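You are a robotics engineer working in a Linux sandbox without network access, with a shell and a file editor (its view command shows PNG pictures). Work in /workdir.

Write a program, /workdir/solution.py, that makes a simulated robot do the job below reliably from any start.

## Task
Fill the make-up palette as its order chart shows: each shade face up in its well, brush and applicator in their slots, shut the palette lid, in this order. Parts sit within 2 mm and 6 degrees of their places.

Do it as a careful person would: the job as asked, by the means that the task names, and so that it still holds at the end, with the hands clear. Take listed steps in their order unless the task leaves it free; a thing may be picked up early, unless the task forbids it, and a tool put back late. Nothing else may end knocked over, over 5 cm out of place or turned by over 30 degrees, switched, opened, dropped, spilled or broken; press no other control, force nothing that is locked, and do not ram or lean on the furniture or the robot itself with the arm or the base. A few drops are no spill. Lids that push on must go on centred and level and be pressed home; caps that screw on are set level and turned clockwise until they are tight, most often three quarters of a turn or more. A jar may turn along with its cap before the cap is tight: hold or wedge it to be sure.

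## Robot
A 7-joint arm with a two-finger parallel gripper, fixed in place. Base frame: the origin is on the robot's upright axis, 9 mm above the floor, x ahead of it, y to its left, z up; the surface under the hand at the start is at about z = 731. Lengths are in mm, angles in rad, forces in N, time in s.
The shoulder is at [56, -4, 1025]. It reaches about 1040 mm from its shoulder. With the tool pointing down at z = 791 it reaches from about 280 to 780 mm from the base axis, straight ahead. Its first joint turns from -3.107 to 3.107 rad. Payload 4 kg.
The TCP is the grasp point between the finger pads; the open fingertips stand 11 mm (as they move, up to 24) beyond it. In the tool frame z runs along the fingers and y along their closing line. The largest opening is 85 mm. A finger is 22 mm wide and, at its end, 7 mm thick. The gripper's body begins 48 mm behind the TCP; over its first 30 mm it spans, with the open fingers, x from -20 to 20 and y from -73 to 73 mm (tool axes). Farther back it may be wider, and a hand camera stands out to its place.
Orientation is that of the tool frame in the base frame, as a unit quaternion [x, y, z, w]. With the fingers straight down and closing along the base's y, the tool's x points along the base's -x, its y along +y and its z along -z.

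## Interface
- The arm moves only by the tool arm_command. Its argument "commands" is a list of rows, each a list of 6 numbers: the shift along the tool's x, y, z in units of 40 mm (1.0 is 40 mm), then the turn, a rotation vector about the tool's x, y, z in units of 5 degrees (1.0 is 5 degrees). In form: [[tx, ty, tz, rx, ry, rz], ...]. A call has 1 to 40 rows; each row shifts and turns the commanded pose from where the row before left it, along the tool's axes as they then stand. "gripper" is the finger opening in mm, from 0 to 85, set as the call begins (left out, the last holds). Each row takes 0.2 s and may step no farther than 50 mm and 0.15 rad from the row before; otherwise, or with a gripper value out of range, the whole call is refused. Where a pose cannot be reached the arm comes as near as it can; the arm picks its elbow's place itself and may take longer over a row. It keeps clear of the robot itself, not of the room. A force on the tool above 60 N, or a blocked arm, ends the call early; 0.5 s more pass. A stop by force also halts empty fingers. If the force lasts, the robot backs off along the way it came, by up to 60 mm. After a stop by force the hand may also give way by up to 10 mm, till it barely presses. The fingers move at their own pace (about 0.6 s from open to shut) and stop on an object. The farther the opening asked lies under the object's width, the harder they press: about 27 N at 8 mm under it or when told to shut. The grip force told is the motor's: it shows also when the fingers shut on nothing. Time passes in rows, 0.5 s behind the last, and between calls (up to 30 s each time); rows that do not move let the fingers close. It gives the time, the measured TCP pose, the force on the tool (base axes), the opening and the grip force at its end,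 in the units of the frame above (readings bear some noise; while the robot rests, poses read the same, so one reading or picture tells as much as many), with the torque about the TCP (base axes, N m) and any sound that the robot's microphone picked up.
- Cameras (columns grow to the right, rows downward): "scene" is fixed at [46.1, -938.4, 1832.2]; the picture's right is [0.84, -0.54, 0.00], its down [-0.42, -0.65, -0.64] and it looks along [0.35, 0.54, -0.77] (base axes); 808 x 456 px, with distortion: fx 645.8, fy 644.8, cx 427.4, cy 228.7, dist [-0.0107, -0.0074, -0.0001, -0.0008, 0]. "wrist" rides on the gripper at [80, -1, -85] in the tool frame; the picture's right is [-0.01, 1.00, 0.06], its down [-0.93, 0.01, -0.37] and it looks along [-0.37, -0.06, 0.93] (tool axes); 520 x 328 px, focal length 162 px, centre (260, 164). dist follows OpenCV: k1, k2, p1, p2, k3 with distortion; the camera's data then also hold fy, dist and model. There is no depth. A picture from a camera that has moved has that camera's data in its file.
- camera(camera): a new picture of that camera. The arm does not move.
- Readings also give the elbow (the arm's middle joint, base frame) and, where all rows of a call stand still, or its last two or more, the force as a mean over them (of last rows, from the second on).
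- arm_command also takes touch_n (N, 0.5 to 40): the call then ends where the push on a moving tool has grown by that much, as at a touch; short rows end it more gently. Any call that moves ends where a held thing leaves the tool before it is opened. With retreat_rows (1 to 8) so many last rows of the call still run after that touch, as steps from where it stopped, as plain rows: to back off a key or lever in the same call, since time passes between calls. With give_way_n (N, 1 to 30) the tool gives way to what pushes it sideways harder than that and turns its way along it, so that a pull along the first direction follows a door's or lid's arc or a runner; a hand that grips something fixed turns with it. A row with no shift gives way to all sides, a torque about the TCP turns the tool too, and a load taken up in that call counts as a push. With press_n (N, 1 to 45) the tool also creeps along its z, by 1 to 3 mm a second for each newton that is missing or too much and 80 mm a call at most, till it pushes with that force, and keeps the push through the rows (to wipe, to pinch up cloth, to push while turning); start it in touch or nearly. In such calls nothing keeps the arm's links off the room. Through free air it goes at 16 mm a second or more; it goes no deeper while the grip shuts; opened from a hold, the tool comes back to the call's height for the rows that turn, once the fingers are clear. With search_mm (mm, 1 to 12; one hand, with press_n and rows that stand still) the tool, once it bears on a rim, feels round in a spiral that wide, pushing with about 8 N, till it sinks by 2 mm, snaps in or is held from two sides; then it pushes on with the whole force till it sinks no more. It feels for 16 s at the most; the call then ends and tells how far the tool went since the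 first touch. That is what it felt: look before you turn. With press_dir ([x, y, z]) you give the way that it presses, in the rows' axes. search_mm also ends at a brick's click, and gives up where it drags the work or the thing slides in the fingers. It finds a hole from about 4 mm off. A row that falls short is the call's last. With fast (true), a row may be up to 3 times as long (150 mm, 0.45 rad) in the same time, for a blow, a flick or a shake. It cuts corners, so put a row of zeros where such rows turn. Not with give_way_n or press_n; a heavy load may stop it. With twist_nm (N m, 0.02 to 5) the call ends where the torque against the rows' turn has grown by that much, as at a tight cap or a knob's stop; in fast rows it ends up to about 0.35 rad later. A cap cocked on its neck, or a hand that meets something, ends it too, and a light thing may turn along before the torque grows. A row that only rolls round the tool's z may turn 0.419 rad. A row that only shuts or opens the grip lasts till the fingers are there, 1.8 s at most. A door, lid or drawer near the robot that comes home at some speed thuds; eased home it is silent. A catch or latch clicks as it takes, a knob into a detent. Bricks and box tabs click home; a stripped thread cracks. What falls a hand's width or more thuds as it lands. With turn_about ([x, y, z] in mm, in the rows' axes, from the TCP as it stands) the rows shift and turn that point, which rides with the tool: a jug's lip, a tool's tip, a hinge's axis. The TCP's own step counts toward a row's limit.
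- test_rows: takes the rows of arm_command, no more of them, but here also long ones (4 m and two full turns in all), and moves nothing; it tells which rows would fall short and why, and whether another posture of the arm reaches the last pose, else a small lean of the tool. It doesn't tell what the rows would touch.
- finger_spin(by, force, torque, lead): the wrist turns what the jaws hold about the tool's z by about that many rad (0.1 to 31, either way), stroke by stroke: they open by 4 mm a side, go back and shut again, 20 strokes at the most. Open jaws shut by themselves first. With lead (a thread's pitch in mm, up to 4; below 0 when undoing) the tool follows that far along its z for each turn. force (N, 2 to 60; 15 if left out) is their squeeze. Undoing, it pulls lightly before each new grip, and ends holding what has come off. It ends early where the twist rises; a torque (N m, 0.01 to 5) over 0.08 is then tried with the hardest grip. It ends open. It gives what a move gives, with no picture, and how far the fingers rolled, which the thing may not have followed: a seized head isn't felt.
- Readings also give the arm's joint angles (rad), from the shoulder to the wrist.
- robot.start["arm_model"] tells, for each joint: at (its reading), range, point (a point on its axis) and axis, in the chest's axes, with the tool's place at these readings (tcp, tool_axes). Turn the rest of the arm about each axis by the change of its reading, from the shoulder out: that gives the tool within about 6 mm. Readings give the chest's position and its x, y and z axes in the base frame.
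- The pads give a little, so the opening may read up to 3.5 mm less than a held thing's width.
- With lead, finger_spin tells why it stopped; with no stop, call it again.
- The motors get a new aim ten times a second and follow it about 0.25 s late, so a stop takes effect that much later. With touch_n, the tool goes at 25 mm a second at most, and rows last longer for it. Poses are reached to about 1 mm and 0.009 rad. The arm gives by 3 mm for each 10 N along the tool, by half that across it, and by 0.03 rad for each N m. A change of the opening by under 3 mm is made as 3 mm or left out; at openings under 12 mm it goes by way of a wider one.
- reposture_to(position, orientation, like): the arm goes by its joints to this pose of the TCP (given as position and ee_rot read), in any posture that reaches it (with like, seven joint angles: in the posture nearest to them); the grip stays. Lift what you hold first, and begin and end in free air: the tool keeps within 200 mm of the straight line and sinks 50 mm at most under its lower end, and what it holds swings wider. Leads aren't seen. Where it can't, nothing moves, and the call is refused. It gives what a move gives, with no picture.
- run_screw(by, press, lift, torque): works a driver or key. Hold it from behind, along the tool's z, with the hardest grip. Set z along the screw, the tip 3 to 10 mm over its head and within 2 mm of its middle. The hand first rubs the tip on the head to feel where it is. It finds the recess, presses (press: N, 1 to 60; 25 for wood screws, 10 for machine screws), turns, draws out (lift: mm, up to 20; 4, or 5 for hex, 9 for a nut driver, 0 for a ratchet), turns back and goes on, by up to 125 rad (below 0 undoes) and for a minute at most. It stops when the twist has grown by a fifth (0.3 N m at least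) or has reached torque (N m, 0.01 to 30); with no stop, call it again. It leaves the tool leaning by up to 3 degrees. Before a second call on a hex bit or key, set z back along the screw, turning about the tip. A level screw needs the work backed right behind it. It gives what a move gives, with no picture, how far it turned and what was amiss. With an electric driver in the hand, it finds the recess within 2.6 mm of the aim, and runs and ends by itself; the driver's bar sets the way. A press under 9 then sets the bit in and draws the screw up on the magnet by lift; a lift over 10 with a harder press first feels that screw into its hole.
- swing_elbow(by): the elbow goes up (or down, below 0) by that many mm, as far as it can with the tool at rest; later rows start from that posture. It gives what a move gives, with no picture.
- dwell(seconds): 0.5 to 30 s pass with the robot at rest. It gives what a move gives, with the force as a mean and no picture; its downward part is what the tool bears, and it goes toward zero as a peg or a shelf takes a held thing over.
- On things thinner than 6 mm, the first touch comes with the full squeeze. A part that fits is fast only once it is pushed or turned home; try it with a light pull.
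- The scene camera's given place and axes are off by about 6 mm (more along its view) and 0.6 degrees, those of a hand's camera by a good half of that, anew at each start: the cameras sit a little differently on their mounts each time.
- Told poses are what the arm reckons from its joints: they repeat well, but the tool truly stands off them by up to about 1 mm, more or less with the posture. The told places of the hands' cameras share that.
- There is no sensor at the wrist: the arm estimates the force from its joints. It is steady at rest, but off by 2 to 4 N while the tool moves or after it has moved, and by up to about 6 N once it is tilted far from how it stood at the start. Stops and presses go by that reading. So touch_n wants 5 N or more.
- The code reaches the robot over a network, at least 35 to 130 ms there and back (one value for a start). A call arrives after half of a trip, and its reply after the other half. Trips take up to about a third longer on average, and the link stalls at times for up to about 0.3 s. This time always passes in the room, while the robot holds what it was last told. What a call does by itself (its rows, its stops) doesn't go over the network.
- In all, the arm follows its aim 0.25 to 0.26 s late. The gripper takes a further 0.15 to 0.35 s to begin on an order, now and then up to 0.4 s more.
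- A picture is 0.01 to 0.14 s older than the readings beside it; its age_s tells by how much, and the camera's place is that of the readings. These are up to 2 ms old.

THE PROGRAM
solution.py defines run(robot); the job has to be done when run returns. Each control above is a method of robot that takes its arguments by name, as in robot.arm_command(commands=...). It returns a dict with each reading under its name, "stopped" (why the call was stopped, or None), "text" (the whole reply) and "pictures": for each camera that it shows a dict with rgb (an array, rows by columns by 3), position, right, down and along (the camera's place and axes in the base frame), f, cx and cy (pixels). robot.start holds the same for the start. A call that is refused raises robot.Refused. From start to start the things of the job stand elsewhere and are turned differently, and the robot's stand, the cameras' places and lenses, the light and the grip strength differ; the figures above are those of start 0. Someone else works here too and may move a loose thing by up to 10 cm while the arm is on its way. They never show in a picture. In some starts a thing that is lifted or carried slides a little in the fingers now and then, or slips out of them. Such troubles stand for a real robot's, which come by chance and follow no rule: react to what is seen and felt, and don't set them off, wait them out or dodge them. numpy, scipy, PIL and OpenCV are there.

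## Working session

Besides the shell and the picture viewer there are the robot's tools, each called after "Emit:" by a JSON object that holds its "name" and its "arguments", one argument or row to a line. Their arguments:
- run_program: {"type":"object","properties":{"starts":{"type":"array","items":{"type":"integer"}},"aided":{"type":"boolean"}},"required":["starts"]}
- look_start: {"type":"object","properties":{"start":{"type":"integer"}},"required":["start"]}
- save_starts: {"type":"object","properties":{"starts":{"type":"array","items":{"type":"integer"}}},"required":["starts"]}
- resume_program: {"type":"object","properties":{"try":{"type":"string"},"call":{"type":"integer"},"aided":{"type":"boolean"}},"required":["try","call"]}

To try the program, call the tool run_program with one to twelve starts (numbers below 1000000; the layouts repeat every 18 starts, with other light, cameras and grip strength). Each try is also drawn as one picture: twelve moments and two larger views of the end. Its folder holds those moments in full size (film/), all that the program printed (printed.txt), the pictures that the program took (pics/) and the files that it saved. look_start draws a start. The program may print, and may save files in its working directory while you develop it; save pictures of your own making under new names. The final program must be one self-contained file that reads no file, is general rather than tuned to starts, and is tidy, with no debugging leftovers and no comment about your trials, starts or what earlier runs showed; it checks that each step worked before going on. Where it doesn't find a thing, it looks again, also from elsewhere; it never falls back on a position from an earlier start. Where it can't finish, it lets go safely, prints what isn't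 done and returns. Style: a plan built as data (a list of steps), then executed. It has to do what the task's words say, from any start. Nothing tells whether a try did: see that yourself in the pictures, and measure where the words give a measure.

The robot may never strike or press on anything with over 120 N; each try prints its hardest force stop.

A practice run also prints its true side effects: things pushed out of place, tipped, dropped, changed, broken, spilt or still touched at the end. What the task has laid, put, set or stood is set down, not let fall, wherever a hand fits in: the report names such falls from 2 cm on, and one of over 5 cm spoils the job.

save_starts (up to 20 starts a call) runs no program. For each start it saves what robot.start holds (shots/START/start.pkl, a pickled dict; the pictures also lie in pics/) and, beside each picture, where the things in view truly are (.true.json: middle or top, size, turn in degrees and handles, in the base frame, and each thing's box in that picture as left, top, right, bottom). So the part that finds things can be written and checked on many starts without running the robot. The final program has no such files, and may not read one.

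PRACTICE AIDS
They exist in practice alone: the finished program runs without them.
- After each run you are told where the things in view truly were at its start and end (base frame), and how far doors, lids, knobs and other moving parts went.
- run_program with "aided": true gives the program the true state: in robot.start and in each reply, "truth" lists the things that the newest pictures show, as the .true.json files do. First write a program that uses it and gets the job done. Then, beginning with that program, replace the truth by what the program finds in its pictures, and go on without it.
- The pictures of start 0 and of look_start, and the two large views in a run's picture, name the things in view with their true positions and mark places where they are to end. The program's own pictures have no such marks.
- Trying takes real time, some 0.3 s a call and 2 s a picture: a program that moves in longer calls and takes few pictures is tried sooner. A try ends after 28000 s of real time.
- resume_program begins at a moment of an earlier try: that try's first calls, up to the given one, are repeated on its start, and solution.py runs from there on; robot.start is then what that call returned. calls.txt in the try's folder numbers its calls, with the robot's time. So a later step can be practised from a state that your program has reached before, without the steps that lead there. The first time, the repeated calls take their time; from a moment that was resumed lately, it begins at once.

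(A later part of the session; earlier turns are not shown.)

```bash
cd /workdir/dev && wc -l p*.py devlog.py && cat build.sh && cat p7_job.py
```

```text
  188 p0_head.py
  276 p1_view.py
  182 p2_find.py
   71 p3_chart.py
   80 p4_room.py
  118 p5_arm.py
  119 p6_plan.py
  568 p7_job.py
   11 pic.py
   63 devlog.py
 1676 total
cd /workdir/dev; cat p[0-9]*.py devlog.py > ../solution.py; echo "ONLY = ${1:-None}" >> ../solution.py; python -m py_compile ../solution.py


# ----------------------------------------------------------------------------------------- job

# Bearing (degrees), distance and tilt (degrees) of the poses from which the table is surveyed.
SURVEY = ((0, 420, 0), (45, 420, 0), (42, 660, 15), (14, 660, 15), (-14, 660, 15),
          (-42, 660, 15), (-45, 420, 0))
SECOND_SURVEY = ((-60, 540, 5), (-28, 540, 5), (0, 560, 5), (28, 540, 5), (60, 540, 5))
SQUEEZE = 5.0       # the opening asked for lies so far under a part's width
# Shifts, along and across the jaws, by which a part that is held up feels for its well.
NUDGES = ((-1.3, 0, 0), (0, 1.2, 0), (1.3, 0, 0), (0, -1.2, 0), (-2.8, 0, 0), (2.8, 0, 0))


class Job:
    def __init__(self, robot):
        self.arm = Arm(robot)
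        self.views, self.close_views = [], []
        self.palette = self.chart = self.order = self.room = None
        self.parts, self.filled = [], set()
        self.fixtures = self.spots = self.clutter = None
        self.held, self.grasp, self.missed = None, None, []
        self.trim = np.zeros(3)  # where the wells are felt, against where they are seen
        self.lead = 0.0         # from the TCP along the jaws to the middle of the held part
        self.hang = 0.0         # from the TCP down to the underside of the held part

    # ---- getting to know the table

    def free_wrist(self):
        self.arm.free_wrist()

    def survey(self, stations):
        for bearing, span, tilt in stations:
            point = at_height(span * heading(bearing * DEG), TABLE_GUESS + 280)
            self.travel(pose(point, bearing * DEG, tilt * DEG), 85)
            yield self.arm.look()

    def look_from(self, ahead, left, height, yaw=0, tilt=0):
        """A picture from a pose that is given against the palette, with its angles in degrees."""
        point = self.palette.centre + turned([ahead, left, height], self.palette.yaw)
        self.travel(pose(point, self.palette.yaw + yaw * DEG, tilt * DEG), 85)
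        return self.arm.look()

    def find_palette(self):
        """Find the empty palette, and calibrate the camera on its wells."""
        wells = range(len(WELLS))
        for stations in (SURVEY, SECOND_SURVEY):
            self.views += self.survey(stations)
            self.arm.lens.tint = table_tint(self.views)
            self.palette, score = spot_palette(self.views)
            if score < 0.6:
                continue
            close = [self.look_from(10, 0, 200)]
            self.palette, _, _ = fit_palette(close, self.palette, wells, (8, 6, 4, 2), 3)
            close += [self.look_from(*station) for station in
                      ((-35, 0, 130, -65), (-35, 0, 130, 65), (-25, 0, 130, 0, 25), (-10, 0, 75))]
            self.views, self.close_views = self.views + close, close
            self.palette, agree, count = fit_palette(close, self.palette, wells,
                                                     (8, 6, 4, 2.5, 1.5, 1.5), 11)
            note("palette", self.palette, score, agree, count, self.arm.lens, true("palette case"))
            if agree > 0.75 and count > 1500:
                return
            self.arm.lens.mount[:] = 0
            self.arm.go(shifted(self.arm.aim, 150 * UP))
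        raise Trouble("the palette is not to be seen")

    def read_chart(self):
        for left, tilt in ((-90, 30), (90, 30), (0, 40), (-170, 35), (170, 35)):
            self.views.append(self.look_from(40, left, 240, 0, tilt))
            self.chart = find_chart(self.views, self.palette)
            self.order = self.chart and read_order(self.views, self.chart)
            if self.order is not None and left >= 0:
                return
        raise Trouble("the order chart cannot be read")

    def take_stock(self):
        """Find the parts, the lid's angle, what stands in the way and where there is free table."""
        palette = self.palette
        lid = find_lid(self.views, palette, 60 * DEG, 130 * DEG) or 108 * DEG
        parts, covered = find_parts(self.views, Grid((230, -720), (930, 740), 2.0), palette,
                                    self.chart, self.order)
        self.room = Room(self.views, palette, self.chart, lid,
                         [part for part in parts if part.doubt < 10])
        self.parts = [part for part in parts if self.in_the_clear(part)]
        sure = [part for part in self.parts
                if part.doubt < 11 or part is self.best(part.well, self.parts)]
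        self.fixtures = covered[np.all([part.gap(covered, palette.scale) > 10 for part in sure]
                                       + [palette.jig_gap(covered) > -10], axis=0)]
        known = [part.centre for part in sure] + list(palette.point(box_outline(100, 140)[0]))
        spots = Grid((300, -600), (750, 600), 20.0).points(palette.table).reshape(-1, 3)
        self.spots = spots[Delaunay(np.array(known)[:, :2]).find_simplex(spots[:, :2]) >= 0]
        note("lid", lid / DEG, true("palette lid"), self.chart, *[f"\n{p}" for p in self.parts])

    def feel_palette(self):
        """Touch the case's rim, and calibrate again, so that sight and touch agree on heights."""
        self.open_lid()
        arm, seen = self.arm, self.palette
        self.travel(pose(seen.point([-20, -87, 0]) + (fingertip(0) + 14) * UP, seen.yaw), 0)
        touched = arm.feel_down(22)
        felt = replace(seen, centre=at_height(seen.centre, arm.at[2] - fingertip(0)))
        self.rise()
        if not touched or abs(felt.table - seen.table) > 6:
            raise Trouble("the palette is not felt where it was seen")
        self.palette, _, _ = fit_palette(self.close_views, felt, range(len(WELLS)), (4, 2.5, 1.5), 10)
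        self.room.palette = self.palette
        note("rim", seen, self.palette, arm.lens)

    # ---- moving about

    def travel(self, goal, opening=None):
        if not self.try_travel(goal, opening):
            raise Trouble("there is no clear way for the hand")

    def try_travel(self, goal, opening=None):
        """Go to a pose round all that is in the way; with an `opening`, the hand is empty."""
        arm, laden = self.arm, opening is None
        route = [goal] if self.room is None else find_route(
            arm, self.room, goal, arm.width if laden else opening, laden)
        if route is None:
            return False
        if not laden and abs(opening - arm.width) > 1:
            arm.grip(opening)
        note("route", np.array(route)[:, :3].round().tolist())
        arm.go(*route, step=25.0 if laden else 40.0, turn=0.1 if laden else 0.14)
        return True

    def rise(self, height=HOVER):
        self.arm.go(shifted(self.arm.aim, height * UP), step=12.0)

    # ---- finding a part

    def best(self, well, parts):
        return min((part for part in parts if part.well == well),
                   key=lambda part: part.doubt, default=None)

    def in_the_clear(self, part):
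        return self.room.things_gap(at_height(part.centre, self.palette.table + 20)) > 0

    def take_note(self, view, centre, reach):
        """Bring the list of parts up to date with what a view shows around a place."""
        grid = Grid(centre - reach - 30, centre + reach + 30, 1.5 if reach < 200 else 2.0)
        seen, self.clutter = find_parts([view], grid, self.palette, self.chart, self.order)

        def shown(part):
            outline = part.point(part_outline(part.kind, 3.0)[0], self.palette.scale)
            return np.abs(part.centre - centre)[:2].max() < reach and view.sees(outline).all()

        seen = [part for part in seen if shown(part) and self.in_the_clear(part)]
        self.parts = seen + [part for part in self.parts if not shown(part)]
        return seen

    def look_at(self, point, swing):
        """A picture of a place on the table, from as close and as square as there is room for."""
        for (back, height, tilt), turn in itertools.product(
                ((-35, 130, 0), (0, 150, 5), (0, 180, 12), (40, 180, 20), (80, 200, 28)), (swing, 0)):
            bearing = self.arm.bearing(point)
            spot = at_height(point - back * heading(bearing + turn), self.palette.table + height)
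            goal = pose(spot, bearing + turn, tilt * DEG)
            if (self.arm.reaches(goal) and self.room.clearance(goal, 85) > 15
                    and self.try_travel(goal, min(self.arm.width, 50))):
                self.arm.grip(85)
                return self.arm.look()
        raise Trouble("a part lies where the hand cannot get")

    def search(self, well, near):
        """Look for a part from higher up: round the place where it last was, then everywhere."""
        stations = SURVEY + SECOND_SURVEY
        if near is not None:
            span = np.clip(np.linalg.norm(near[:2]) - 40, 400, 620)
            stations = ((self.arm.bearing(near) / DEG, span, 5),) + stations
        for view in self.survey(stations):
            self.take_note(view, view.on_plane(view.centre, self.palette.centre), 300)
            if self.best(well, self.parts):
                return
        raise Trouble("the part is not to be seen")

    def locate(self, well):
        """The part for a well, as a new close picture shows it."""
        last = None
        for swing in np.array([0, 0, 45, -45, 0]) * DEG:
            if not self.best(well, self.parts):
                self.search(well, last)
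            last = self.best(well, self.parts).centre
            view = self.look_at(last, swing)
            seen = self.take_note(view, last, 130)
            part = self.best(well, self.parts)
            note("locate", well, part)
            if part in seen and np.linalg.norm(part.centre - last) < 45:
                fitted, agree = fit_part([view], part, self.palette.scale,
                                         (4, 4, 0.1, 0.2, 0.01, 0.01), (3, 2))
                note("fitted", fitted, agree, true(NAMES[well]))
                if agree > 0.4:
                    part.centre, part.yaw = fitted.centre, fitted.yaw
                return part
        raise Trouble("the part is not to be seen from close by")

    # ---- handling a part

    def obstacles_near(self, part):
        """Points of the flat things that the fingers should not come down on."""
        palette = self.palette
        others = [other for other in self.parts if other is not part and other.well not in self.filled]
        others += [Part(WELLS[i][0], palette.seat(i), palette.yaw) for i in self.filled]
        points = [other.point(part_outline(other.kind, grow)[0], palette.scale)
                  for other in others for grow in (0, -3)]
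        points.append(self.clutter[palette.case_gap(self.clutter) > 0])
        if palette.case_gap(part.centre) > 0:
            points.append(palette.point(box_outline(*CASE_HALF, spacing=1.0)[0]))
        return np.vstack(points)

    def hover_over(self, part):
        """Bring the open hand over a part. Gives the grasp, or None where there is no room."""
        options = grasps(self.arm, self.room, part, self.obstacles_near(part), self.missed)
        for grasp in itertools.islice(options, 12):
            if self.try_travel(shifted(grasp.pose, HOVER * UP), grasp.opening):
                note("grasp", grasp)
                return grasp
        return None

    def hemmed_in(self, well):
        """Whether a seated neighbour leaves no room for a finger beside this well."""
        kind, a, b = WELLS[well]
        return any(abs(a - a2) < 11 + PART_SIZE[kind2][0] / 2
                   and abs(b - b2) - (PART_SIZE[kind][1] + PART_SIZE[kind2][1]) / 2 < 9
                   for kind2, a2, b2 in (WELLS[i] for i in self.filled - {well}))

    def pick(self, part, grasp):
        """Feel for the surface beside the part, then grip at a known height over it and lift."""
        arm = self.arm
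        _, width, height = self.palette.size(part.kind)
        self.missed.append(grasp)
        if not arm.feel_down(HOVER + 8, step=2.5):
            raise Trouble("there is no table under the fingers")
        floor, raised = arm.at[2] - fingertip(grasp.opening), arm.at[2] - grasp.pose[2] > 2.5
        note("floor", arm.at[2] - grasp.pose[2])
        if raised and len(self.missed) == 1:
            raise Trouble("a finger came down on something beside the part")
        square = grasp.square and not raised and self.lid_is_open()
        overlap = 3.0 if self.hemmed_in(part.well) else 0.57 * height

        def close(across, tips):
            arm.go(shifted(arm.aim, (floor + tips + fingertip(across) - arm.aim[2]) * UP))
            arm.grip(max(across - SQUEEZE, 0))
            return -3.5 < arm.width - across < 2.5

        self.grasp = replace(grasp, square=square)
        caught = close(grasp.width, height - overlap if square else 0.5)
        if part.kind == "tool" and 2 < arm.width < (width + height) / 2:
            self.grasp = replace(grasp, width=height, square=False)
            arm.grip(grasp.opening)
            caught = close(height, width - 3.5 - WELL_DEPTH * (self.palette.case_gap(part.centre) < 0))
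        note("pick", arm.width, self.grasp.width, floor - self.palette.table, true(NAMES[part.well]))
        if not caught:
            arm.grip(grasp.opening)
            raise Trouble("the fingers did not close on the part")
        self.held, self.hang, self.missed = part, arm.at[2] - floor, []
        self.lead = (part.centre - arm.at[:3]) @ heading(arm.at[3])
        self.rise()

    def let_go(self, margin):
        """Open the fingers, and note that the part is now between them."""
        arm = self.arm
        arm.grip(max(arm.width, self.grasp.width) + margin)
        tips = arm.at[:3] + fingertip(arm.width) * tool_axes(arm.at)[:, 2]
        self.held.centre = at_height(tips, self.palette.part_top(self.held.kind, tips))
        self.held = None

    def set_aside(self):
        """Set the held part down on free table, from where it can be taken squarely.
        A tool that stood on its edge is leaned over, so that it ends up flat."""
        arm, room, palette, grasp = self.arm, self.room, self.palette, self.grasp
        gaps = np.min([cKDTree(self.fixtures[:, :2]).query(self.spots[:, :2])[0],
                       palette.jig_gap(self.spots)]
                      + [part.gap(self.spots, palette.scale)
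                         for part in self.parts if part is not self.held], axis=0)
        way = sum(np.linalg.norm(self.spots - end, axis=1) for end in (arm.aim[:3], palette.centre))
        tilt = grasp.pose[4]
        lean = 45 * DEG if grasp.width < palette.size("tool")[1] - 1 and tilt == 0 else 0.0
        for spot, sense in itertools.product(self.spots[np.argsort(way / 40 - gaps.clip(max=65))][:80],
                                             (arm.easy_way, -arm.easy_way)):
            twist = wrap(grasp.twist - sense) + sense
            yaw = arm.bearing(spot) + twist / 2 + arm.easy_way * abs(twist) / 8
            down, again = (behind_tips(pose(spot + 4 * UP, *angles), grasp.width)
                           for angles in ((yaw, tilt, sense * lean), (yaw - twist,)))
            if (all(has_room(arm, room, p, grasp.opening, 15) for p in (down, again))
                    and (palette.local(spot)[0] < 0 or abs(palette.local(spot)[1]) > 190)
                    and self.try_travel(shifted(down, HOVER * UP))):
                arm.feel_down(HOVER + 12, step=2.5)
                note("aside", true(NAMES[self.held.well]))
                self.let_go(3.3 if lean else 9)
                arm.go(shifted(arm.aim, -15 * tool_axes(arm.aim)[:, 2]), step=4.0)
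                self.rise()
                return
        raise Trouble("there is no free table to set the part down on")

    def refit_palette(self, views):
        """The case has play in its jig, so its place is measured again for every part."""
        empty = [i for i in range(len(WELLS)) if i not in self.filled]
        palette, agree, count = fit_palette(views, self.palette, empty, (4, 2.5, 1.5), 3)
        note("refit", palette, agree, count, true("palette case"))
        if agree > 0.5 and count > 30:
            self.palette = self.room.palette = palette

    def insert(self, well):
        """Line the held part up with its well by sight, lower it in and let go."""
        arm, part, scale = self.arm, self.held, self.palette.scale
        rim, height, depth = self.palette.centre[2], self.palette.size(part.kind)[2], WELL_DEPTH * scale
        tips = 0.4 + (height - depth if self.hemmed_in(well) else 0)
        low, high = rim + max(self.hang - depth, fingertip(arm.width) + tips), rim + self.hang + 15
        self.travel(pose(at_height(self.palette.seat(well), high), self.palette.yaw))
        for _ in range(2):
            view = arm.look()
            self.refit_palette([view])
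            top = arm.at[:3] + self.lead * heading(arm.at[3]) + (height - self.hang) * UP
            lead = self.lead + slide_in_jaws(view, Part(part.kind, top, arm.at[3]), scale)
            note("held", well, lead - self.lead, 0, 0, 0, 1, top, true(NAMES[well]))
            place = self.palette.seat(well) - lead * heading(self.palette.yaw) + self.trim
            arm.go(pose(at_height(place, high - 7), arm.aim[3] + self.palette.yaw - arm.at[3]), step=4.0)
            if self.feel_into_well(low):
                note("in", arm.at[2] - low, turned(self.trim, -self.palette.yaw), true(NAMES[well]))
                self.let_go(3.3)
                self.rise()
                return
            self.rise(high - arm.aim[2])
        raise Trouble("the part does not go into its well")

    def feel_into_well(self, low):
        """Sink to `low`. Where the part is held up, feel round for the well, and aim better next time."""
        arm, middle = self.arm, self.arm.aim
        deep_enough = low + max(0.8, 0.45 * (self.palette.centre[2] + self.hang - low))
        arm.feel_down(middle[2] - low, step=1.5)
        note("down", arm.at[2] - low)
        if arm.at[2] < deep_enough:
            return True
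        for nudge in turned(NUDGES, middle[3]):
            for _ in range(3):
                before = arm.at[2]
                arm.go(pose(at_height(middle[:3] + nudge, max(low, before - 1.8)), middle[3]), step=0.8)
                note("nudge", turned(nudge, -middle[3]), arm.at[2] - low)
                if arm.at[2] < deep_enough:
                    self.trim = np.clip(self.trim + 0.4 * nudge, -1.5, 1.5)
                    return True
                if arm.at[2] > before - 1:
                    break
        return False

    def feel_seat(self, well):
        """Whether a light touch finds a part's top as low as it is in its well."""
        top = pose(self.palette.seat(well) + fingertip(0) * UP, self.palette.yaw)
        self.travel(shifted(top, 14 * UP), 0)
        self.arm.feel_down(17, step=1.5)
        proud = self.arm.at[2] - top[2]
        note("proud", proud)
        self.rise()
        return proud < 1.4

    def check_seats(self, wells):
        """Look at these wells from two sides, and feel where the look leaves a doubt.
        Those whose part sits flat in them count as filled."""
        self.open_lid()
        left = np.mean([WELLS[i][2] for i in wells]) / 2
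        views = [self.look_from(22, left + side, 70) for side in (-40, 40)]
        self.filled |= set(wells)
        self.refit_palette(views)
        palette = self.palette
        for well in wells:
            kind = WELLS[well][0]
            seat = Part(kind, palette.seat(well), palette.yaw)
            doubt = (3, 3, 0.05, 0.1, 0.002, 0.002) if kind == "tool" else (3, 3, 2, 0.1, 0.15, 0.15)
            seen, agree = fit_part(views, seat, palette.scale, doubt)
            proud = seen.point(part_outline(kind)[0], palette.scale)[:, 2].max() - seat.centre[2]
            colours = mosaic(views, seat.point(colour_spots(kind), palette.scale))[0]
            unlike = np.linalg.norm(self.order[well] - shade(np.median(colours, axis=1)), axis=-1).max()
            note("seat", well, turned(seen.centre - seat.centre, -palette.yaw), np.array([seen.yaw - seat.yaw, seen.pitch, seen.bank]) / DEG, proud, agree, unlike, true(NAMES[well]))
            there = agree > 0.3 and unlike < 12 and np.linalg.norm((seen.centre - seat.centre)[:2]) < 4
            flat = kind != "tool" and proud < 2.5 and np.hypot(seen.pitch, seen.bank) < 4 * DEG
            if not (there and (flat or self.feel_seat(well))):
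                self.filled.discard(well)

    def recover(self):
        """Get back to an empty hand in free air, whatever went wrong."""
        arm = self.arm
        if self.room and arm.aim[2] < self.palette.table + 62:
            arm.move(shifted(arm.aim, (self.palette.table + 62 - arm.aim[2]) * UP), step=12.0)
        arm.renew_aim()
        if self.held and arm.width < self.grasp.width - 3.5:
            self.let_go(9)
        if self.held:
            try:
                self.set_aside()
            except Trouble:
                if self.held:
                    arm.move(shifted(arm.aim, (self.palette.table - arm.aim[2]) * UP), step=4.0, touch_n=6)
                    self.let_go(9)
                    arm.move(shifted(arm.aim, 45 * UP), step=12.0)

    def take(self, well):
        """Get a square hold of a well's part. One that is hard to get at is first moved to free
        table, with the lid swung out of the way if need be. False if the part is in its well."""
        for _ in range(5):
            part = self.locate(well)
            self.arm.renew_aim()
            if np.linalg.norm((part.centre - self.palette.seat(well))[:2]) < 4:
                self.check_seats([well])
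                if well in self.filled:
                    return False
            grasp = self.hover_over(part)
            if grasp:
                self.pick(part, grasp)
                if self.grasp.square:
                    return True
                self.set_aside()
                self.open_lid()
            elif self.lid_is_open():
                self.swing_lid(62 * DEG)
            else:
                raise Trouble("the hand has no room at the part")
        raise Trouble("the part cannot be taken squarely")

    def fill(self, well):
        if self.take(well):
            self.insert(well)
            self.check_seats([well])
        if well not in self.filled:
            raise Trouble("the part does not sit in its well")

    def check_all(self, *kinds):
        """Look over all the wells of these kinds, and put right what has come out."""
        wells = [i for i, well in enumerate(WELLS) if well[0] in kinds]
        self.check_seats(wells)
        for well in wells:
            if well not in self.filled:
                self.fill(well)

    # ---- the lid

    def lid_is_open(self):
        return self.room.lid > 107 * DEG

    def open_lid(self):
        for _ in range(3):
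            if self.lid_is_open():
                return
            self.swing_lid(121 * DEG)
        raise Trouble("the lid does not stay open")

    def measure_lid(self):
        """Look down on the lid's clasp from two places."""
        room, views = self.room, []
        over = lid_pose(self.arm, self.palette, max(room.lid, 60 * DEG))
        for back in (0, 45, 90):
            self.travel(shifted(over, 70 * UP - back * heading(self.palette.yaw)), LID_JAWS)
            views.append(self.arm.look())
            angle = back and find_lid(views, self.palette, room.lid - 12 * DEG, room.lid + 20 * DEG)
            if angle:
                break
        angle = angle or find_lid(views, self.palette, 0.0, 130 * DEG)
        note("lid", angle and angle / DEG, true("palette lid"))
        if angle is None:
            raise Trouble("the lid's clasp is not to be seen")
        room.lid = angle

    def guide_lid(self, angle):
        """Lead the lid's edge round to an angle, loosely between the fingers."""
        arm = self.arm
        self.measure_lid()
        arc = [lid_pose(arm, self.palette, a) for a in
               np.linspace(self.room.lid, angle, int(abs(angle - self.room.lid) / (3 * DEG)) + 2)]
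        self.travel(shifted(arc[0], -40 * tool_axes(arc[0])[:, 2]), LID_JAWS)
        if not arm.move(arc[0], step=4.0, touch_n=7):
            self.rise(40)
            raise Trouble("the fingers met the lid's edge")
        arrived = arm.move(*arc[1:], touch_n=25)
        self.room.lid = angle
        return arrived

    def swing_lid(self, angle):
        self.guide_lid(angle)
        self.arm.go(shifted(self.arm.aim, -45 * tool_axes(self.arm.aim)[:, 2]), step=8.0)
        self.measure_lid()

    def lower_lid(self):
        """Ease the lid down until it rests on its catch."""
        arm = self.arm
        self.guide_lid(10 * DEG)
        arm.go(shifted(arm.aim, turned([-14, 0, 1], self.palette.yaw)), step=1.5)
        self.rise(45)
        self.room.lid = 3 * DEG
        note("lowered", true("palette lid"))

    def latch_lid(self):
        """Press on the lid behind its clasp, harder each time, until a touch finds it down."""
        arm, palette = self.arm, self.palette
        shut = pose(palette.point([-52, 0, LID_THICKNESS]) + fingertip(0) * UP, palette.yaw)
        self.travel(shifted(shut, 25 * UP), 0)
        arm.feel_down(30, step=1.5)
        for force in (14, 26, 36, 45):
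            arm.press(force)
            touched = arm.feel_down(arm.aim[2] - shut[2] + 5, step=1.5)
            note("latch", force, arm.at[2] - shut[2], true("palette lid"))
            if touched and abs(arm.at[2] - shut[2]) < 1.5:
                return
        raise Trouble("the lid's catch does not take")

    def stand_clear(self):
        self.arm.go(shifted(self.arm.aim, 160 * UP))


def describe(well):
    kind, a, b = WELLS[well]
    row = "hinge-side" if a > 0 else "front" if a < 0 else "middle"
    if kind == "round":
        return f"fill the {row} {'left' if b > 30 else 'right' if b < 0 else 'centre'} round well"
    return f"fill the {row} {'tool slot' if kind == 'tool' else 'oblong well'}"


@dataclass
class Step:
    name: str
    method: object
    arguments: tuple = ()
    tries: int = 3
    vital: bool = True      # if not, a later step takes up what this one leaves undone


def make_plan():
    def fills(*kinds):
        return [Step(describe(i), Job.fill, (i,), tries=8, vital=False)
                for i, well in enumerate(WELLS) if well[0] in kinds]

    return [Step("free the wrist", Job.free_wrist),
            Step("find the palette", Job.find_palette),
            Step("read the order chart", Job.read_chart),
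            Step("find the parts", Job.take_stock),
            Step("feel the palette's height", Job.feel_palette),
            *fills("oblong", "round"),
            Step("have all shades in their wells", Job.check_all, ("oblong", "round"), tries=8),
            *fills("tool"),
            Step("have all parts in their places", Job.check_all, tuple(PART_SIZE), tries=8),
            Step("lower the lid", Job.lower_lid),
            Step("press the lid shut", Job.latch_lid),
            Step("move the hand clear", Job.stand_clear)]


def carry_out(job, step, faults):
    """Try a step until it has worked. Gives what went wrong last if it never has."""
    for _ in range(step.tries):
        try:
            step.method(job, *step.arguments)
            return None
        except faults as fault:
            reason = str(fault)
            note("TROUBLE", reason); print("trouble", step.arguments, reason[:50])
        with suppress(*faults):
            job.recover()
    return reason


def run(robot):
    job, plan = Job(robot), make_plan()
    for number, step in enumerate(plan):
        note("STEP", step.name)
        reason = carry_out(job, step, (Trouble, robot.Refused))
        if reason and step.vital:
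            undone = [describe(i) for i in range(len(WELLS)) if i not in job.filled]
            undone += [later.name for later in plan[number:] if later.vital]
            print(f"Could not {step.name}: {reason}.\nNot done: {'; '.join(undone)}.")
            return
    print("The palette is filled and shut.")
```

```bash
cd /workdir/dev && cat p6_plan.py && cat p0_head.py
```

```text
# ------------------------------------------------------------------------------ motion planning

HOVER = 32.0        # parts are carried this high: clear of flat things, and no long fall
LID_JAWS = 38.0     # the opening in which the lid's edge rides loosely


@dataclass
class Grasp:
    pose: np.ndarray        # where the open fingertips meet what the part lies on
    width: float
    opening: float
    twist: float            # the hand's yaw against that of a square hold
    square: bool            # held so, the part can go straight into its well


def has_room(arm, room, low, opening, need):
    """Whether the hand can work at a low pose and has free air above it."""
    column = np.array([shifted(low, rise * UP) for rise in (0, 16, HOVER, 55, 80, 110)])
    return arm.reaches(column[:3]).all() and room.clearance(column, opening).min() >= need


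def find_route(arm, room, goal, opening, laden):
    """Poses that lead to the goal in reach and clear of everything, or None. Where the straight
    line is blocked, trees of random steps grow from both ends; a load stays low if it can."""
    ends = np.array([arm.aim, goal])
    tight = room.clearance(ends, opening, laden)

    def distances(poses, other):
        return np.linalg.norm((poses - other) * [1, 1, 1, 80, 160, 160], axis=-1)

    def advance(start, target):
        """The last clear pose on the line to the target, and whether it is the target."""
        poses = line_through([start, target], 10.0, 0.09)
        need = (tight + 0.1 * distances(poses[:, None], ends)).min(1).clip(max=14) - 1.5
        good = arm.reaches(poses) & (room.clearance(poses, opening, laden) >= need)
        good[0] = True
        return poses[good.argmin() - 1], good.all()

    def straighten(path):
        if len(path) == 1:
            return []
        last = next((k for k in range(len(path) - 1, 1, -1) if advance(path[0], path[k])[1]), 1)
        return [path[last]] + straighten(path[last:])

    if advance(*ends)[1]:
        return [goal]
    low = np.r_[ends[:, :2].min(0) - 200, ends[:, 2].min(), ends[:, 3].min() - 0.7, 0, 0]
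    high = np.r_[ends[:, :2].max(0) + 200, ends[:, 2].max(), ends[:, 3].max() + 0.7, 0.4, 0]
    random, trees = np.random.default_rng(0), ([[ends[0]]], [[ends[1]]])
    for count in range(900):
        target = random.uniform(low, shifted(high, (0 if laden and count < 500 else 150) * UP))
        for tree, stride in ((trees[count % 2], 70), (trees[1 - count % 2], 2000)):
            gaps = distances(np.array([path[-1] for path in tree]), target)
            path = tree[gaps.argmin()]
            share = stride / max(gaps.min(), stride)
            target, arrived = advance(path[-1], path[-1] + share * (target - path[-1]))
            if np.array_equal(target, path[-1]):
                break
            tree.append(path + [target])
        else:
            if arrived:
                return straighten(line_through(trees[0][-1] + trees[1][-1][-2::-1], 40.0, 0.4))
    return None


def holds(kind):
    """How the jaws can sit on a part: their yaw against it, and their shift along themselves."""
    if kind == "round":
        return itertools.product(np.arange(24) * 15 * DEG, (0, 7, -7))
    shifts = {"oblong": ((0, 8, -8, 18, -18), (0, 12, -12)),
              "tool": ((-3, 5, -11, 13, -19), (0, 8, -8))}[kind]
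    return [(quarter * np.pi / 2, shift if quarter < 2 else -shift)
            for quarter in range(4) for shift in shifts[quarter % 2]]


def grasps(arm, room, part, clutter, missed):
    """Ways to take a part, the best first. `clutter` are points of flat things around it, and
    `missed` the grasps that have not worked."""
    palette, bearing = room.palette, arm.bearing(part.centre)
    length, width, _ = palette.size(part.kind)
    on_case = palette.case_gap(part.centre) < 0
    floor = at_height(part.centre, palette.centre[2] if on_case else palette.table)
    gaps = part.gap(clutter, palette.scale)
    clutter = clutter[(gaps > 5) & (gaps < 40)]
    lies_free = (palette.jig_gap(part.centre) > width / 2 - 3
                 and (part.kind != "tool" or np.sum((gaps > 4) & (gaps < 7)) < 4))
    options = []
    for (turn, shift), tilt, spare in itertools.product(
            holds(part.kind), np.array([0, 8, 16, 24, 32, -12, -24]) * DEG, (15, 8)):
        middle = bearing + 0.6 * arm.easy_way
        yaw = middle + wrap(part.yaw + turn - middle)
        twist = {"round": 0, "oblong": turn % np.pi, "tool": turn}[part.kind]
        across = length if abs(np.sin(twist)) > 0.5 else width
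        tips = pose(floor + (shift + 9 * tilt) * heading(yaw) + 11 * abs(np.sin(tilt)) * UP, yaw, tilt)
        square = lies_free and tilt == 0 and twist == 0 and abs(shift) < length / 5
        grasp = Grasp(behind_tips(tips, across + spare), across, across + spare, wrap(twist), square)
        near = np.abs(turned(clutter - tips[:3], -yaw)[:, :2])
        crowd = np.sum(box_gap(near, (0, 0), (11, grasp.opening / 2 + 7)) < 3)
        tried = sum(np.linalg.norm(other.pose[:3] - grasp.pose[:3]) < 12
                    and abs(wrap(other.pose[3] - yaw, np.pi)) < 0.4 for other in missed)
        cost = (abs(yaw - (bearing + palette.yaw) / 2) + 5 * abs(tilt) + 2 * (not square)
                + abs(shift) / 10 + (spare < 15) + 3 * np.log1p(crowd) + 3 * tried)
        options.append((cost, grasp))
    queue = [(cost + extra, need, grasp) for cost, grasp in options for need, extra in ((12, 0), (5, 4))]
    for _, need, grasp in sorted(queue, key=lambda entry: entry[0]):
        if has_room(arm, room, grasp.pose, grasp.opening, need):
            yield grasp


def lid_pose(arm, palette, angle):
    """The pose in which the open jaws straddle the lid's edge, beside the clasp."""
    way = arm.easy_way
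    lean = np.interp(angle, [30 * DEG, 95 * DEG], [30 * DEG, 12 * DEG])
    slant = np.clip((np.pi / 2 - angle - lean) / (45 * DEG), -1, 1)
    edge = pose(palette.on_lid(angle, LID_LENGTH, 45 * way, LID_THICKNESS / 2),
                palette.yaw + way * np.pi / 2, 0, -way * lean)
    return shifted(edge, tool_axes(edge) @ [0, -9 * way * slant, 14 - fingertip(LID_JAWS)])
"""Fill a make-up palette as its order chart shows, then shut its lid.

The hand camera surveys the table, is calibrated on the palette and reads the chart. The order
becomes a list of steps, and each step checks its own outcome. Lengths are in mm, angles in rad.
A pose is [x, y, z, yaw, tilt, roll]; with all angles zero the fingers point down and the camera
is on the robot's side of the hand.
"""
import itertools
from contextlib import suppress
from dataclasses import dataclass, field, replace
from functools import cached_property, lru_cache

import cv2
import numpy as np
from scipy import ndimage
from scipy.optimize import least_squares
from scipy.spatial import Delaunay, cKDTree
from scipy.spatial.transform import Rotation

DEG = np.pi / 180
UP = np.array([0.0, 0.0, 1.0])
FINGERS_DOWN = np.diag([-1.0, 1.0, -1.0])
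SEEN_BOXES = 10                         # so many boxes of the hand can show in its camera
ARM_GIVE = 0.3                          # along the tool, for each newton
TABLE_GUESS = 740.0                     # only for the first look; the height is then measured
BARE = np.array([62.5, 0.0, 0.0])       # Lab colour of the table in a balanced picture

# The product's proportions at scale 1; its real scale is measured. In the palette's own axes the
# first runs from the front edge to the hinge, the second to the left.
CASE_HALF = (60.0, 95.0)
CASE_TOP = 15.0
HINGE = 61.5
JIG_RIM = 16.0
LID_LENGTH, LID_THICKNESS, LID_STOP = 122.0, 8.0, 125 * DEG
CLASP = (125.5, 5.0)                    # out from the hinge, and over the lid's inner side
WELL_DEPTH, WELL_PLAY = 4.6, 0.6
PART_SIZE = {"round": (28.0, 28.0, 8.0), "oblong": (46.0, 34.0, 8.0), "tool": (48.0, 10.0, 6.0)}
PAN_RIM, FACE_DROP = 1.0, 0.5
HANDLE_MIDDLE, HANDLE_END, TIP_MIDDLE = (-7.0, 0.0, 0.0), 10.0, (18.5, 0.0, 0.0)
CHART_HALF_WIDTH, CHART_TOP = 125.0, 100.0
WELLS = ([("oblong", a, -63.5) for a in (27.0, -27.0)]
         + [("round", a, b) for b in (47.0, -23.0, 12.0) for a in (35.0, 0.0, -35.0)]
         + [("tool", a, 77.3) for a in (27.0, -27.0)])


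class Trouble(Exception):
    """A step did not work out."""


# ------------------------------------------------------------------------------------ geometry

def wrap(angle, period=2 * np.pi):
    return (angle + period / 2) % period - period / 2


def heading(yaw):
    return np.array([np.cos(yaw), np.sin(yaw), 0.0])


def turned(points, yaw):
    """Points turned about the upright axis."""
    c, s = np.cos(yaw), np.sin(yaw)
    return np.asarray(points, float) @ np.array([[c, s, 0], [-s, c, 0], [0, 0, 1]])


def at_height(point, z):
    return np.array([point[0], point[1], z], float)


def pose(point, yaw=0.0, tilt=0.0, roll=0.0):
    return np.array([point[0], point[1], point[2], yaw, tilt, roll], float)


def shifted(p, shift):
    return np.r_[p[:3] + shift, p[3:]]


def tool_axes(p):
    """The tool's axes, as columns, for one pose or many."""
    angles = np.asarray(p)[..., 3:] * [1, -1, 1]
    return Rotation.from_euler("ZYX", angles).as_matrix() @ FINGERS_DOWN


def line_through(poses, step, turn):
    """Poses on the straight lines through the given ones, at most `step` and `turn` apart."""
    path = [np.array(poses[:1])]
    for a, b in zip(poses[:-1], poses[1:]):
        count = max(np.linalg.norm(b[:3] - a[:3]) / step, np.abs(b[3:] - a[3:]).sum() / turn)
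        path.append(np.linspace(a, b, int(np.ceil(count)) + 1)[1:])
    return np.vstack(path)


def box_gap(points, low, high):
    """Distance of points from a box; below zero inside it."""
    beyond = np.maximum(np.subtract(low, points), np.subtract(points, high))
    return np.linalg.norm(beyond.clip(0), axis=-1) + beyond.max(-1).clip(max=0)


def circle_outline(radius, count=32):
    """Points and outward normals of a level circle."""
    normals = np.array([heading(a) for a in np.arange(count) * 2 * np.pi / count])
    return radius * normals, normals


def box_outline(half_length, half_width, corner=2.0, spacing=2.5):
    """Points and outward normals of a level rectangle, without its corners."""
    points, normals = [], []
    for side in range(4):
        out, half = (half_length, half_width) if side % 2 == 0 else (half_width, half_length)
        normal, along = heading(side * np.pi / 2), heading((side + 1) * np.pi / 2)
        count = max(3, int(2 * (half - corner) / spacing) + 1)
        for t in np.linspace(corner - half, half - corner, count):
            points.append(out * normal + t * along)
            normals.append(normal)
    return np.array(points), np.array(normals)


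def part_outline(kind, grow=0.0):
    length, width, _ = PART_SIZE[kind]
    if kind == "round":
        return circle_outline(width / 2 + grow)
    return box_outline(length / 2 + grow, width / 2 + grow)


def disc(radius):
    size = 2 * int(round(radius)) + 1
    return cv2.getStructuringElement(cv2.MORPH_ELLIPSE, (size, size))


class Grid:
    """A level raster in the base frame: rows along x, columns along y."""

    def __init__(self, low, high, cell):
        self.low, self.cell = np.array(low[:2], float), cell
        xs, ys = (np.arange(low[i], high[i], cell) for i in (0, 1))
        self.xy = np.stack(np.meshgrid(xs, ys, indexing="ij"), -1)
        self.shape = self.xy.shape[:2]

    def points(self, z):
        return np.dstack([self.xy, np.full(self.shape, z)])

    def index(self, points):
        ij = np.rint((points[..., :2] - self.low) / self.cell).astype(int)
        return np.clip(ij[..., 0], 0, self.shape[0] - 1), np.clip(ij[..., 1], 0, self.shape[1] - 1)


# ---------------------------------------------------------------------------------------- hand

def fingertip(opening):
    """How far the fingertips stand beyond the TCP."""
    return float(np.interp(opening, [0, 12, 30, 45, 60, 72, 85],
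                           [23.8, 23.9, 23.2, 21.3, 18.5, 15.4, 10.8]))


def behind_tips(tips, opening):
    """The pose that puts the fingertips at the given one."""
    return shifted(tips, -fingertip(opening) * tool_axes(tips)[:, 2])


def hand_boxes(opening):
    """The hand as boxes (low corner, high corner) in the tool frame, from the fingers back."""
    tip, gap = fingertip(opening), opening / 2
    finger = [(11, 7, tip - 19, tip), (11, 13, tip - 38, tip - 19),
              (14, 22, tip - 46, tip - 36), (20, 31, tip - 68, tip - 43)]
    boxes = []
    for half, thick, back, front in finger:
        boxes.append(((-half, gap, back), (half, gap + thick, front)))
        boxes.append(((-half, -gap - thick, back), (half, -gap, front)))
    knuckle = max(64.0, gap + 31)
    return boxes + [((-20, -knuckle, -95), (20, knuckle, -50)),
                    ((-38, -38, -140), (38, 38, -80)),
                    ((-58, -20, -130), (-38, 20, -78)),
                    ((62, -20, -120), (105, 20, -73)),
                    ((38, -48, -170), (82, 48, -120)),
                    ((-42, -42, -300), (42, 42, -140))]


@lru_cache(maxsize=None)
def hand_points(opening, laden):
    """Points on the hand's surface, and on that of the largest part if it is `laden`."""
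    tip = fingertip(opening)
    load = [((-28, -opening / 2, tip - 5), (28, opening / 2, tip + 6))] if laden else []
    points = []
    for low, high in hand_boxes(opening) + load:
        ticks = [np.linspace(a, b, int((b - a) / 14) + 2) for a, b in zip(low, high)]
        box = np.array(list(itertools.product(*ticks)))
        points.append(box[np.any((box == low) | (box == high), axis=1)])
    return np.vstack(points)
```

```bash
cd /workdir && ls runs | tail -12; grep -v "^ *call\|arm_command\|camera" runs/019_start19/dev.txt | cut -c1-260 | head -90
```

```text
018_start108
018_start13
018_start30
018_start8
019_start19
019_start23
019_start25
019_start27
019_start32
019_start33
019_start34
019_start35
STEP free the wrist
   #1 repo 0 {} t 12.6 [450.3, 0.1, 1050.1] w 85.2 F [2.6, 4.2, -2.7] q7 -0.7   
STEP find the palette
route [[420.0, 0.0, 1020.0]]
   #2 arm_ 3 {} t 13.8 [420.2, 0.2, 1019.7] w 85.2 F [-0.6, 0.1, -0.1] q7 -0.8   
   #3 picture 1
route [[297.0, 297.0, 1020.0]]
   #4 arm_ 10 {} t 16.6 [296.7, 297.0, 1020.2] w 85.2 F [0.0, 2.0, -1.8] q7 -0.8   
   #5 picture 2
route [[490.0, 442.0, 1020.0]]
   #6 arm_ 8 {} t 18.9 [490.7, 442.0, 1019.3] w 85.2 F [-0.7, 0.6, 0.0] q7 -0.6   
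   #7 picture 3
route [[640.0, 160.0, 1020.0]]
   #8 arm_ 9 {} t 21.6 [640.3, 159.7, 1020.4] w 85.2 F [3.1, 1.1, -0.9] q7 -0.6   
   #9 picture 4
route [[640.0, -160.0, 1020.0]]
   #10 arm_ 9 {} t 24.2 [639.9, -159.6, 1020.2] w 85.2 F [-0.6, 2.2, -1.2] q7 -0.5   
   #11 picture 5
route [[490.0, -442.0, 1020.0]]
   #12 arm_ 9 {} t 26.7 [489.8, -441.1, 1020.7] w 85.2 F [-1.5, 1.5, -2.1] q7 -0.5   
   #13 picture 6
route [[297.0, -297.0, 1020.0]]
   #14 arm_ 8 {} t 29.0 [296.5, -295.3, 1020.8] w 85.2 F [2.1, -0.1, -0.6] q7 -0.5   
   #15 picture 7
route [[556.0, 266.0, 955.0]]
   #16 arm_ 17 {} t 34.3 [556.7, 267.2, 953.9] w 85.2 F [-0.4, 2.1, -1.2] q7 -1.0   
   #17 picture 8
route [[515.0, 268.0, 885.0]]
   #18 arm_ 9 {} t 36.9 [515.2, 269.0, 883.2] w 85.2 F [-0.1, 1.0, -0.8] q7 -2.1   
   #19 picture 9
route [[515.0, 268.0, 885.0]]
   #20 arm_ 18 {} t 41.1 [515.7, 268.7, 883.8] w 85.2 F [0.1, 1.6, 0.1] q7 -0.1   
   #21 picture 10
route [[525.0, 268.0, 885.0]]
   #22 arm_ 13 {} t 44.4 [525.9, 268.6, 884.0] w 85.2 F [-1.0, 1.7, -2.6] q7 -1.6   
   #23 picture 11
route [[540.0, 269.0, 830.0]]
   #24 arm_ 5 {} t 46.1 [540.1, 269.0, 828.3] w 85.2 F [0.1, 1.3, -0.3] q7 -1.1   
   #25 picture 12
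palette Pal([547.5 263.3 759.7] y0.34 s1.048) 1.74 0.93 2832 Lens(mount=array([-4.87, -1.45,  0.23, -0.  , -0.  ,  0.01]), tint=array([ 0.03,  0.  , -0.03], dtype=float32)) TRUE [[548.0, 265.0, 754.0], -89.0, 0]
STEP read the order chart
route [[588.0, 173.0, 1000.0]]
   #26 arm_ 7 {} t 48.5 [588.2, 174.5, 998.8] w 85.2 F [-0.3, 0.8, -3.5] q7 -1.2   
   #27 picture 13
route [[587.0, 353.0, 1000.0]]
   #28 arm_ 6 {} t 50.7 [587.4, 354.1, 997.6] w 85.2 F [-2.6, 2.3, -1.7] q7 -1.4   
   #29 picture 14
STEP find the parts
lid 112.5 TRUE [112.3] Chart(centre=array([845.05, 231.69, 864.55]), yaw=np.float64(-0.16152595113173995), slope=np.float64(1.0724182694838307), scale=np.float64(1.698284777254051)) 
P(round [543.8 100.1 752.4] y0.0 w-1 d10.4 p0.0 b0.0) 
P(round [473.9 475.4 752.4] y0.0 w9 d4.6 p0.0 b0.0) 
P(oblong [336.2 219.8 752.4] y10.0 w1 d4.3 p0.0 b0.0) 
P(round [655.6 443.4 752.4] y0.0 w-1 d11.3 p0.0 b0.0) 
P(round [633.6 569.2 752.4] y0.0 w6 d5.4 p0.0 b0.0) 
P(round [446.   42.2 752.4] y0.0 w8 d6.3 p0.0 b0.0) 
P(round [539.8 491.3 752.4] y0.0 w10 d5.6 p0.0 b0.0) 
P(round [667.6 106.  752.4] y0.0 w3 d5.4 p0.0 b0.0) 
P(round [356.1 579.2 752.4] y0.0 w7 d4.2 p0.0 b0.0) 
P(round [683.5 381.5 752.4] y0.0 w5 d6.1 p0.0 b0.0) 
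P(oblong [475.9 553.2 752.4] y40.0 w0 d8.1 p0.0 b0.0) 
P(round [759.4 -21.7 752.4] y0.0 w4 d7.2 p0.0 b0.0) 
P(round [434.  207.9 752.4] y0.0 w2 d7.8 p0.0 b0.0) 
P(tool [480.3  -4.8 750.3] y330.0 w11 d7.8 p0.0 b0.0) 
P(tool [671.3 -28.9 750.3] y350.0 w12 d11.4 p0.0 b0.0)
STEP feel the palette's height
   #30 arm_ 1 {'gripper': 0.0} t 56.5 [587.1, 354.6, 997.7] w 0.0 F [0.0, 0.3, -1.3] q7 -1.4   
route [[527.0, 172.0, 798.0]]
   #31 arm_ 8 {} t 58.7 [526.8, 172.1, 796.0] w 0.0 F [1.8, 2.0, -2.4] q7 -1.1   
   #32 arm_ 12 {'touch_n': 6} t 61.0 [527.7, 172.5, 783.2] w 0.0 F [-0.8, 0.4, 0.4] q7 -1.1 in row 9: the force on the tool changed by  
   #33 arm_ 4 {} t 62.4 [527.6, 172.5, 815.0] w 0.0 F [-0.7, 1.3, -3.4] q7 -1.1   
rim Pal([547.5 263.3 759.7] y0.34 s1.048) Pal([547.5 263.2 759.4] y0.33 s1.050) Lens(mount=array([-4.86, -1.66,  0.24, -0.  , -0.  ,  0.01]), tint=array([ 0.03,  0.  , -0.03], dtype=float32))
STEP fill the hinge-side oblong well
route [[476.0, 553.0, 894.0]]
   #34 arm_ 11 {} t 65.4 [476.1, 553.7, 892.7] w 0.0 F [-1.6, 1.7, -1.1] q7 -0.4   
   #35 arm_ 1 {'gripper': 85.0} t 67.0 [476.2, 553.3, 893.0] w 85.2 F [-0.9, 2.3, 0.7] q7 -0.4   
   #36 picture 15
locate 0 P(oblong [476.3 553.5 752.1] y40.0 w0 d7.7 p0.0 b0.0)
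fitted P(oblong [476.1 553.7 752.1] y43.8 w0 d7.7 p0.1 b0.1) 1.0 TRUE [[476.0, 555.0, 748.0], -46.0, 0]
   #37 repo 0 {} t 68.3 [476.0, 553.3, 893.8] w 85.2 F [-1.8, 1.5, -0.2] q7 -0.4   
   #38 arm_ 1 {'gripper': 50.7} t 69.5 [476.0, 553.3, 893.9] w 51.2 F [-1.5, 1.4, -0.3] q7 -0.4   
   #39 arm_ 1 {'gripper': 50.7} t 70.3 [476.0, 553.3, 893.9] w 51.2 F [-1.5, 1.4, -0.2] q7 -0.4   
route [[489.0, 566.0, 796.0]]
   #40 arm_ 4 {} t 71.7 [488.9, 565.9, 795.2] w 51.2 F [1.1, 0.3, -0.9] q7 -0.4   
grasp G([489.1 566.2 763.9] [44.  0.  0.] w35.7 o51 tw0 False)
   #41 arm_ 17 {'touch_n': 6} t 75.4 [489.3, 565.7, 764.2] w 51.2 F [-0.2, 0.1, 0.4] q7 -0.4 in row 16: the force on the tool changed b  
floor 0.31
   #42 arm_ 2 {} t 76.4 [489.3, 566.1, 766.4] w 51.2 F [-0.7, 3.4, -0.6] q7 -0.4   
   #43 arm_ 1 {'gripper': 30.7} t 77.5 [489.5, 566.0, 766.8] w 35.6 F [0.4, 2.3, -1.8] q7 -0.4   
   #44 arm_ 1 {'gripper': 30.7} t 78.3 [489.5, 566.1, 766.8] w 35.6 F [0.3, 2.2, -2.1] q7 -0.4   
pick 35.6 35.69 0.31 TRUE [[477.0, 554.0, 748.0], -47.0, 0]
```

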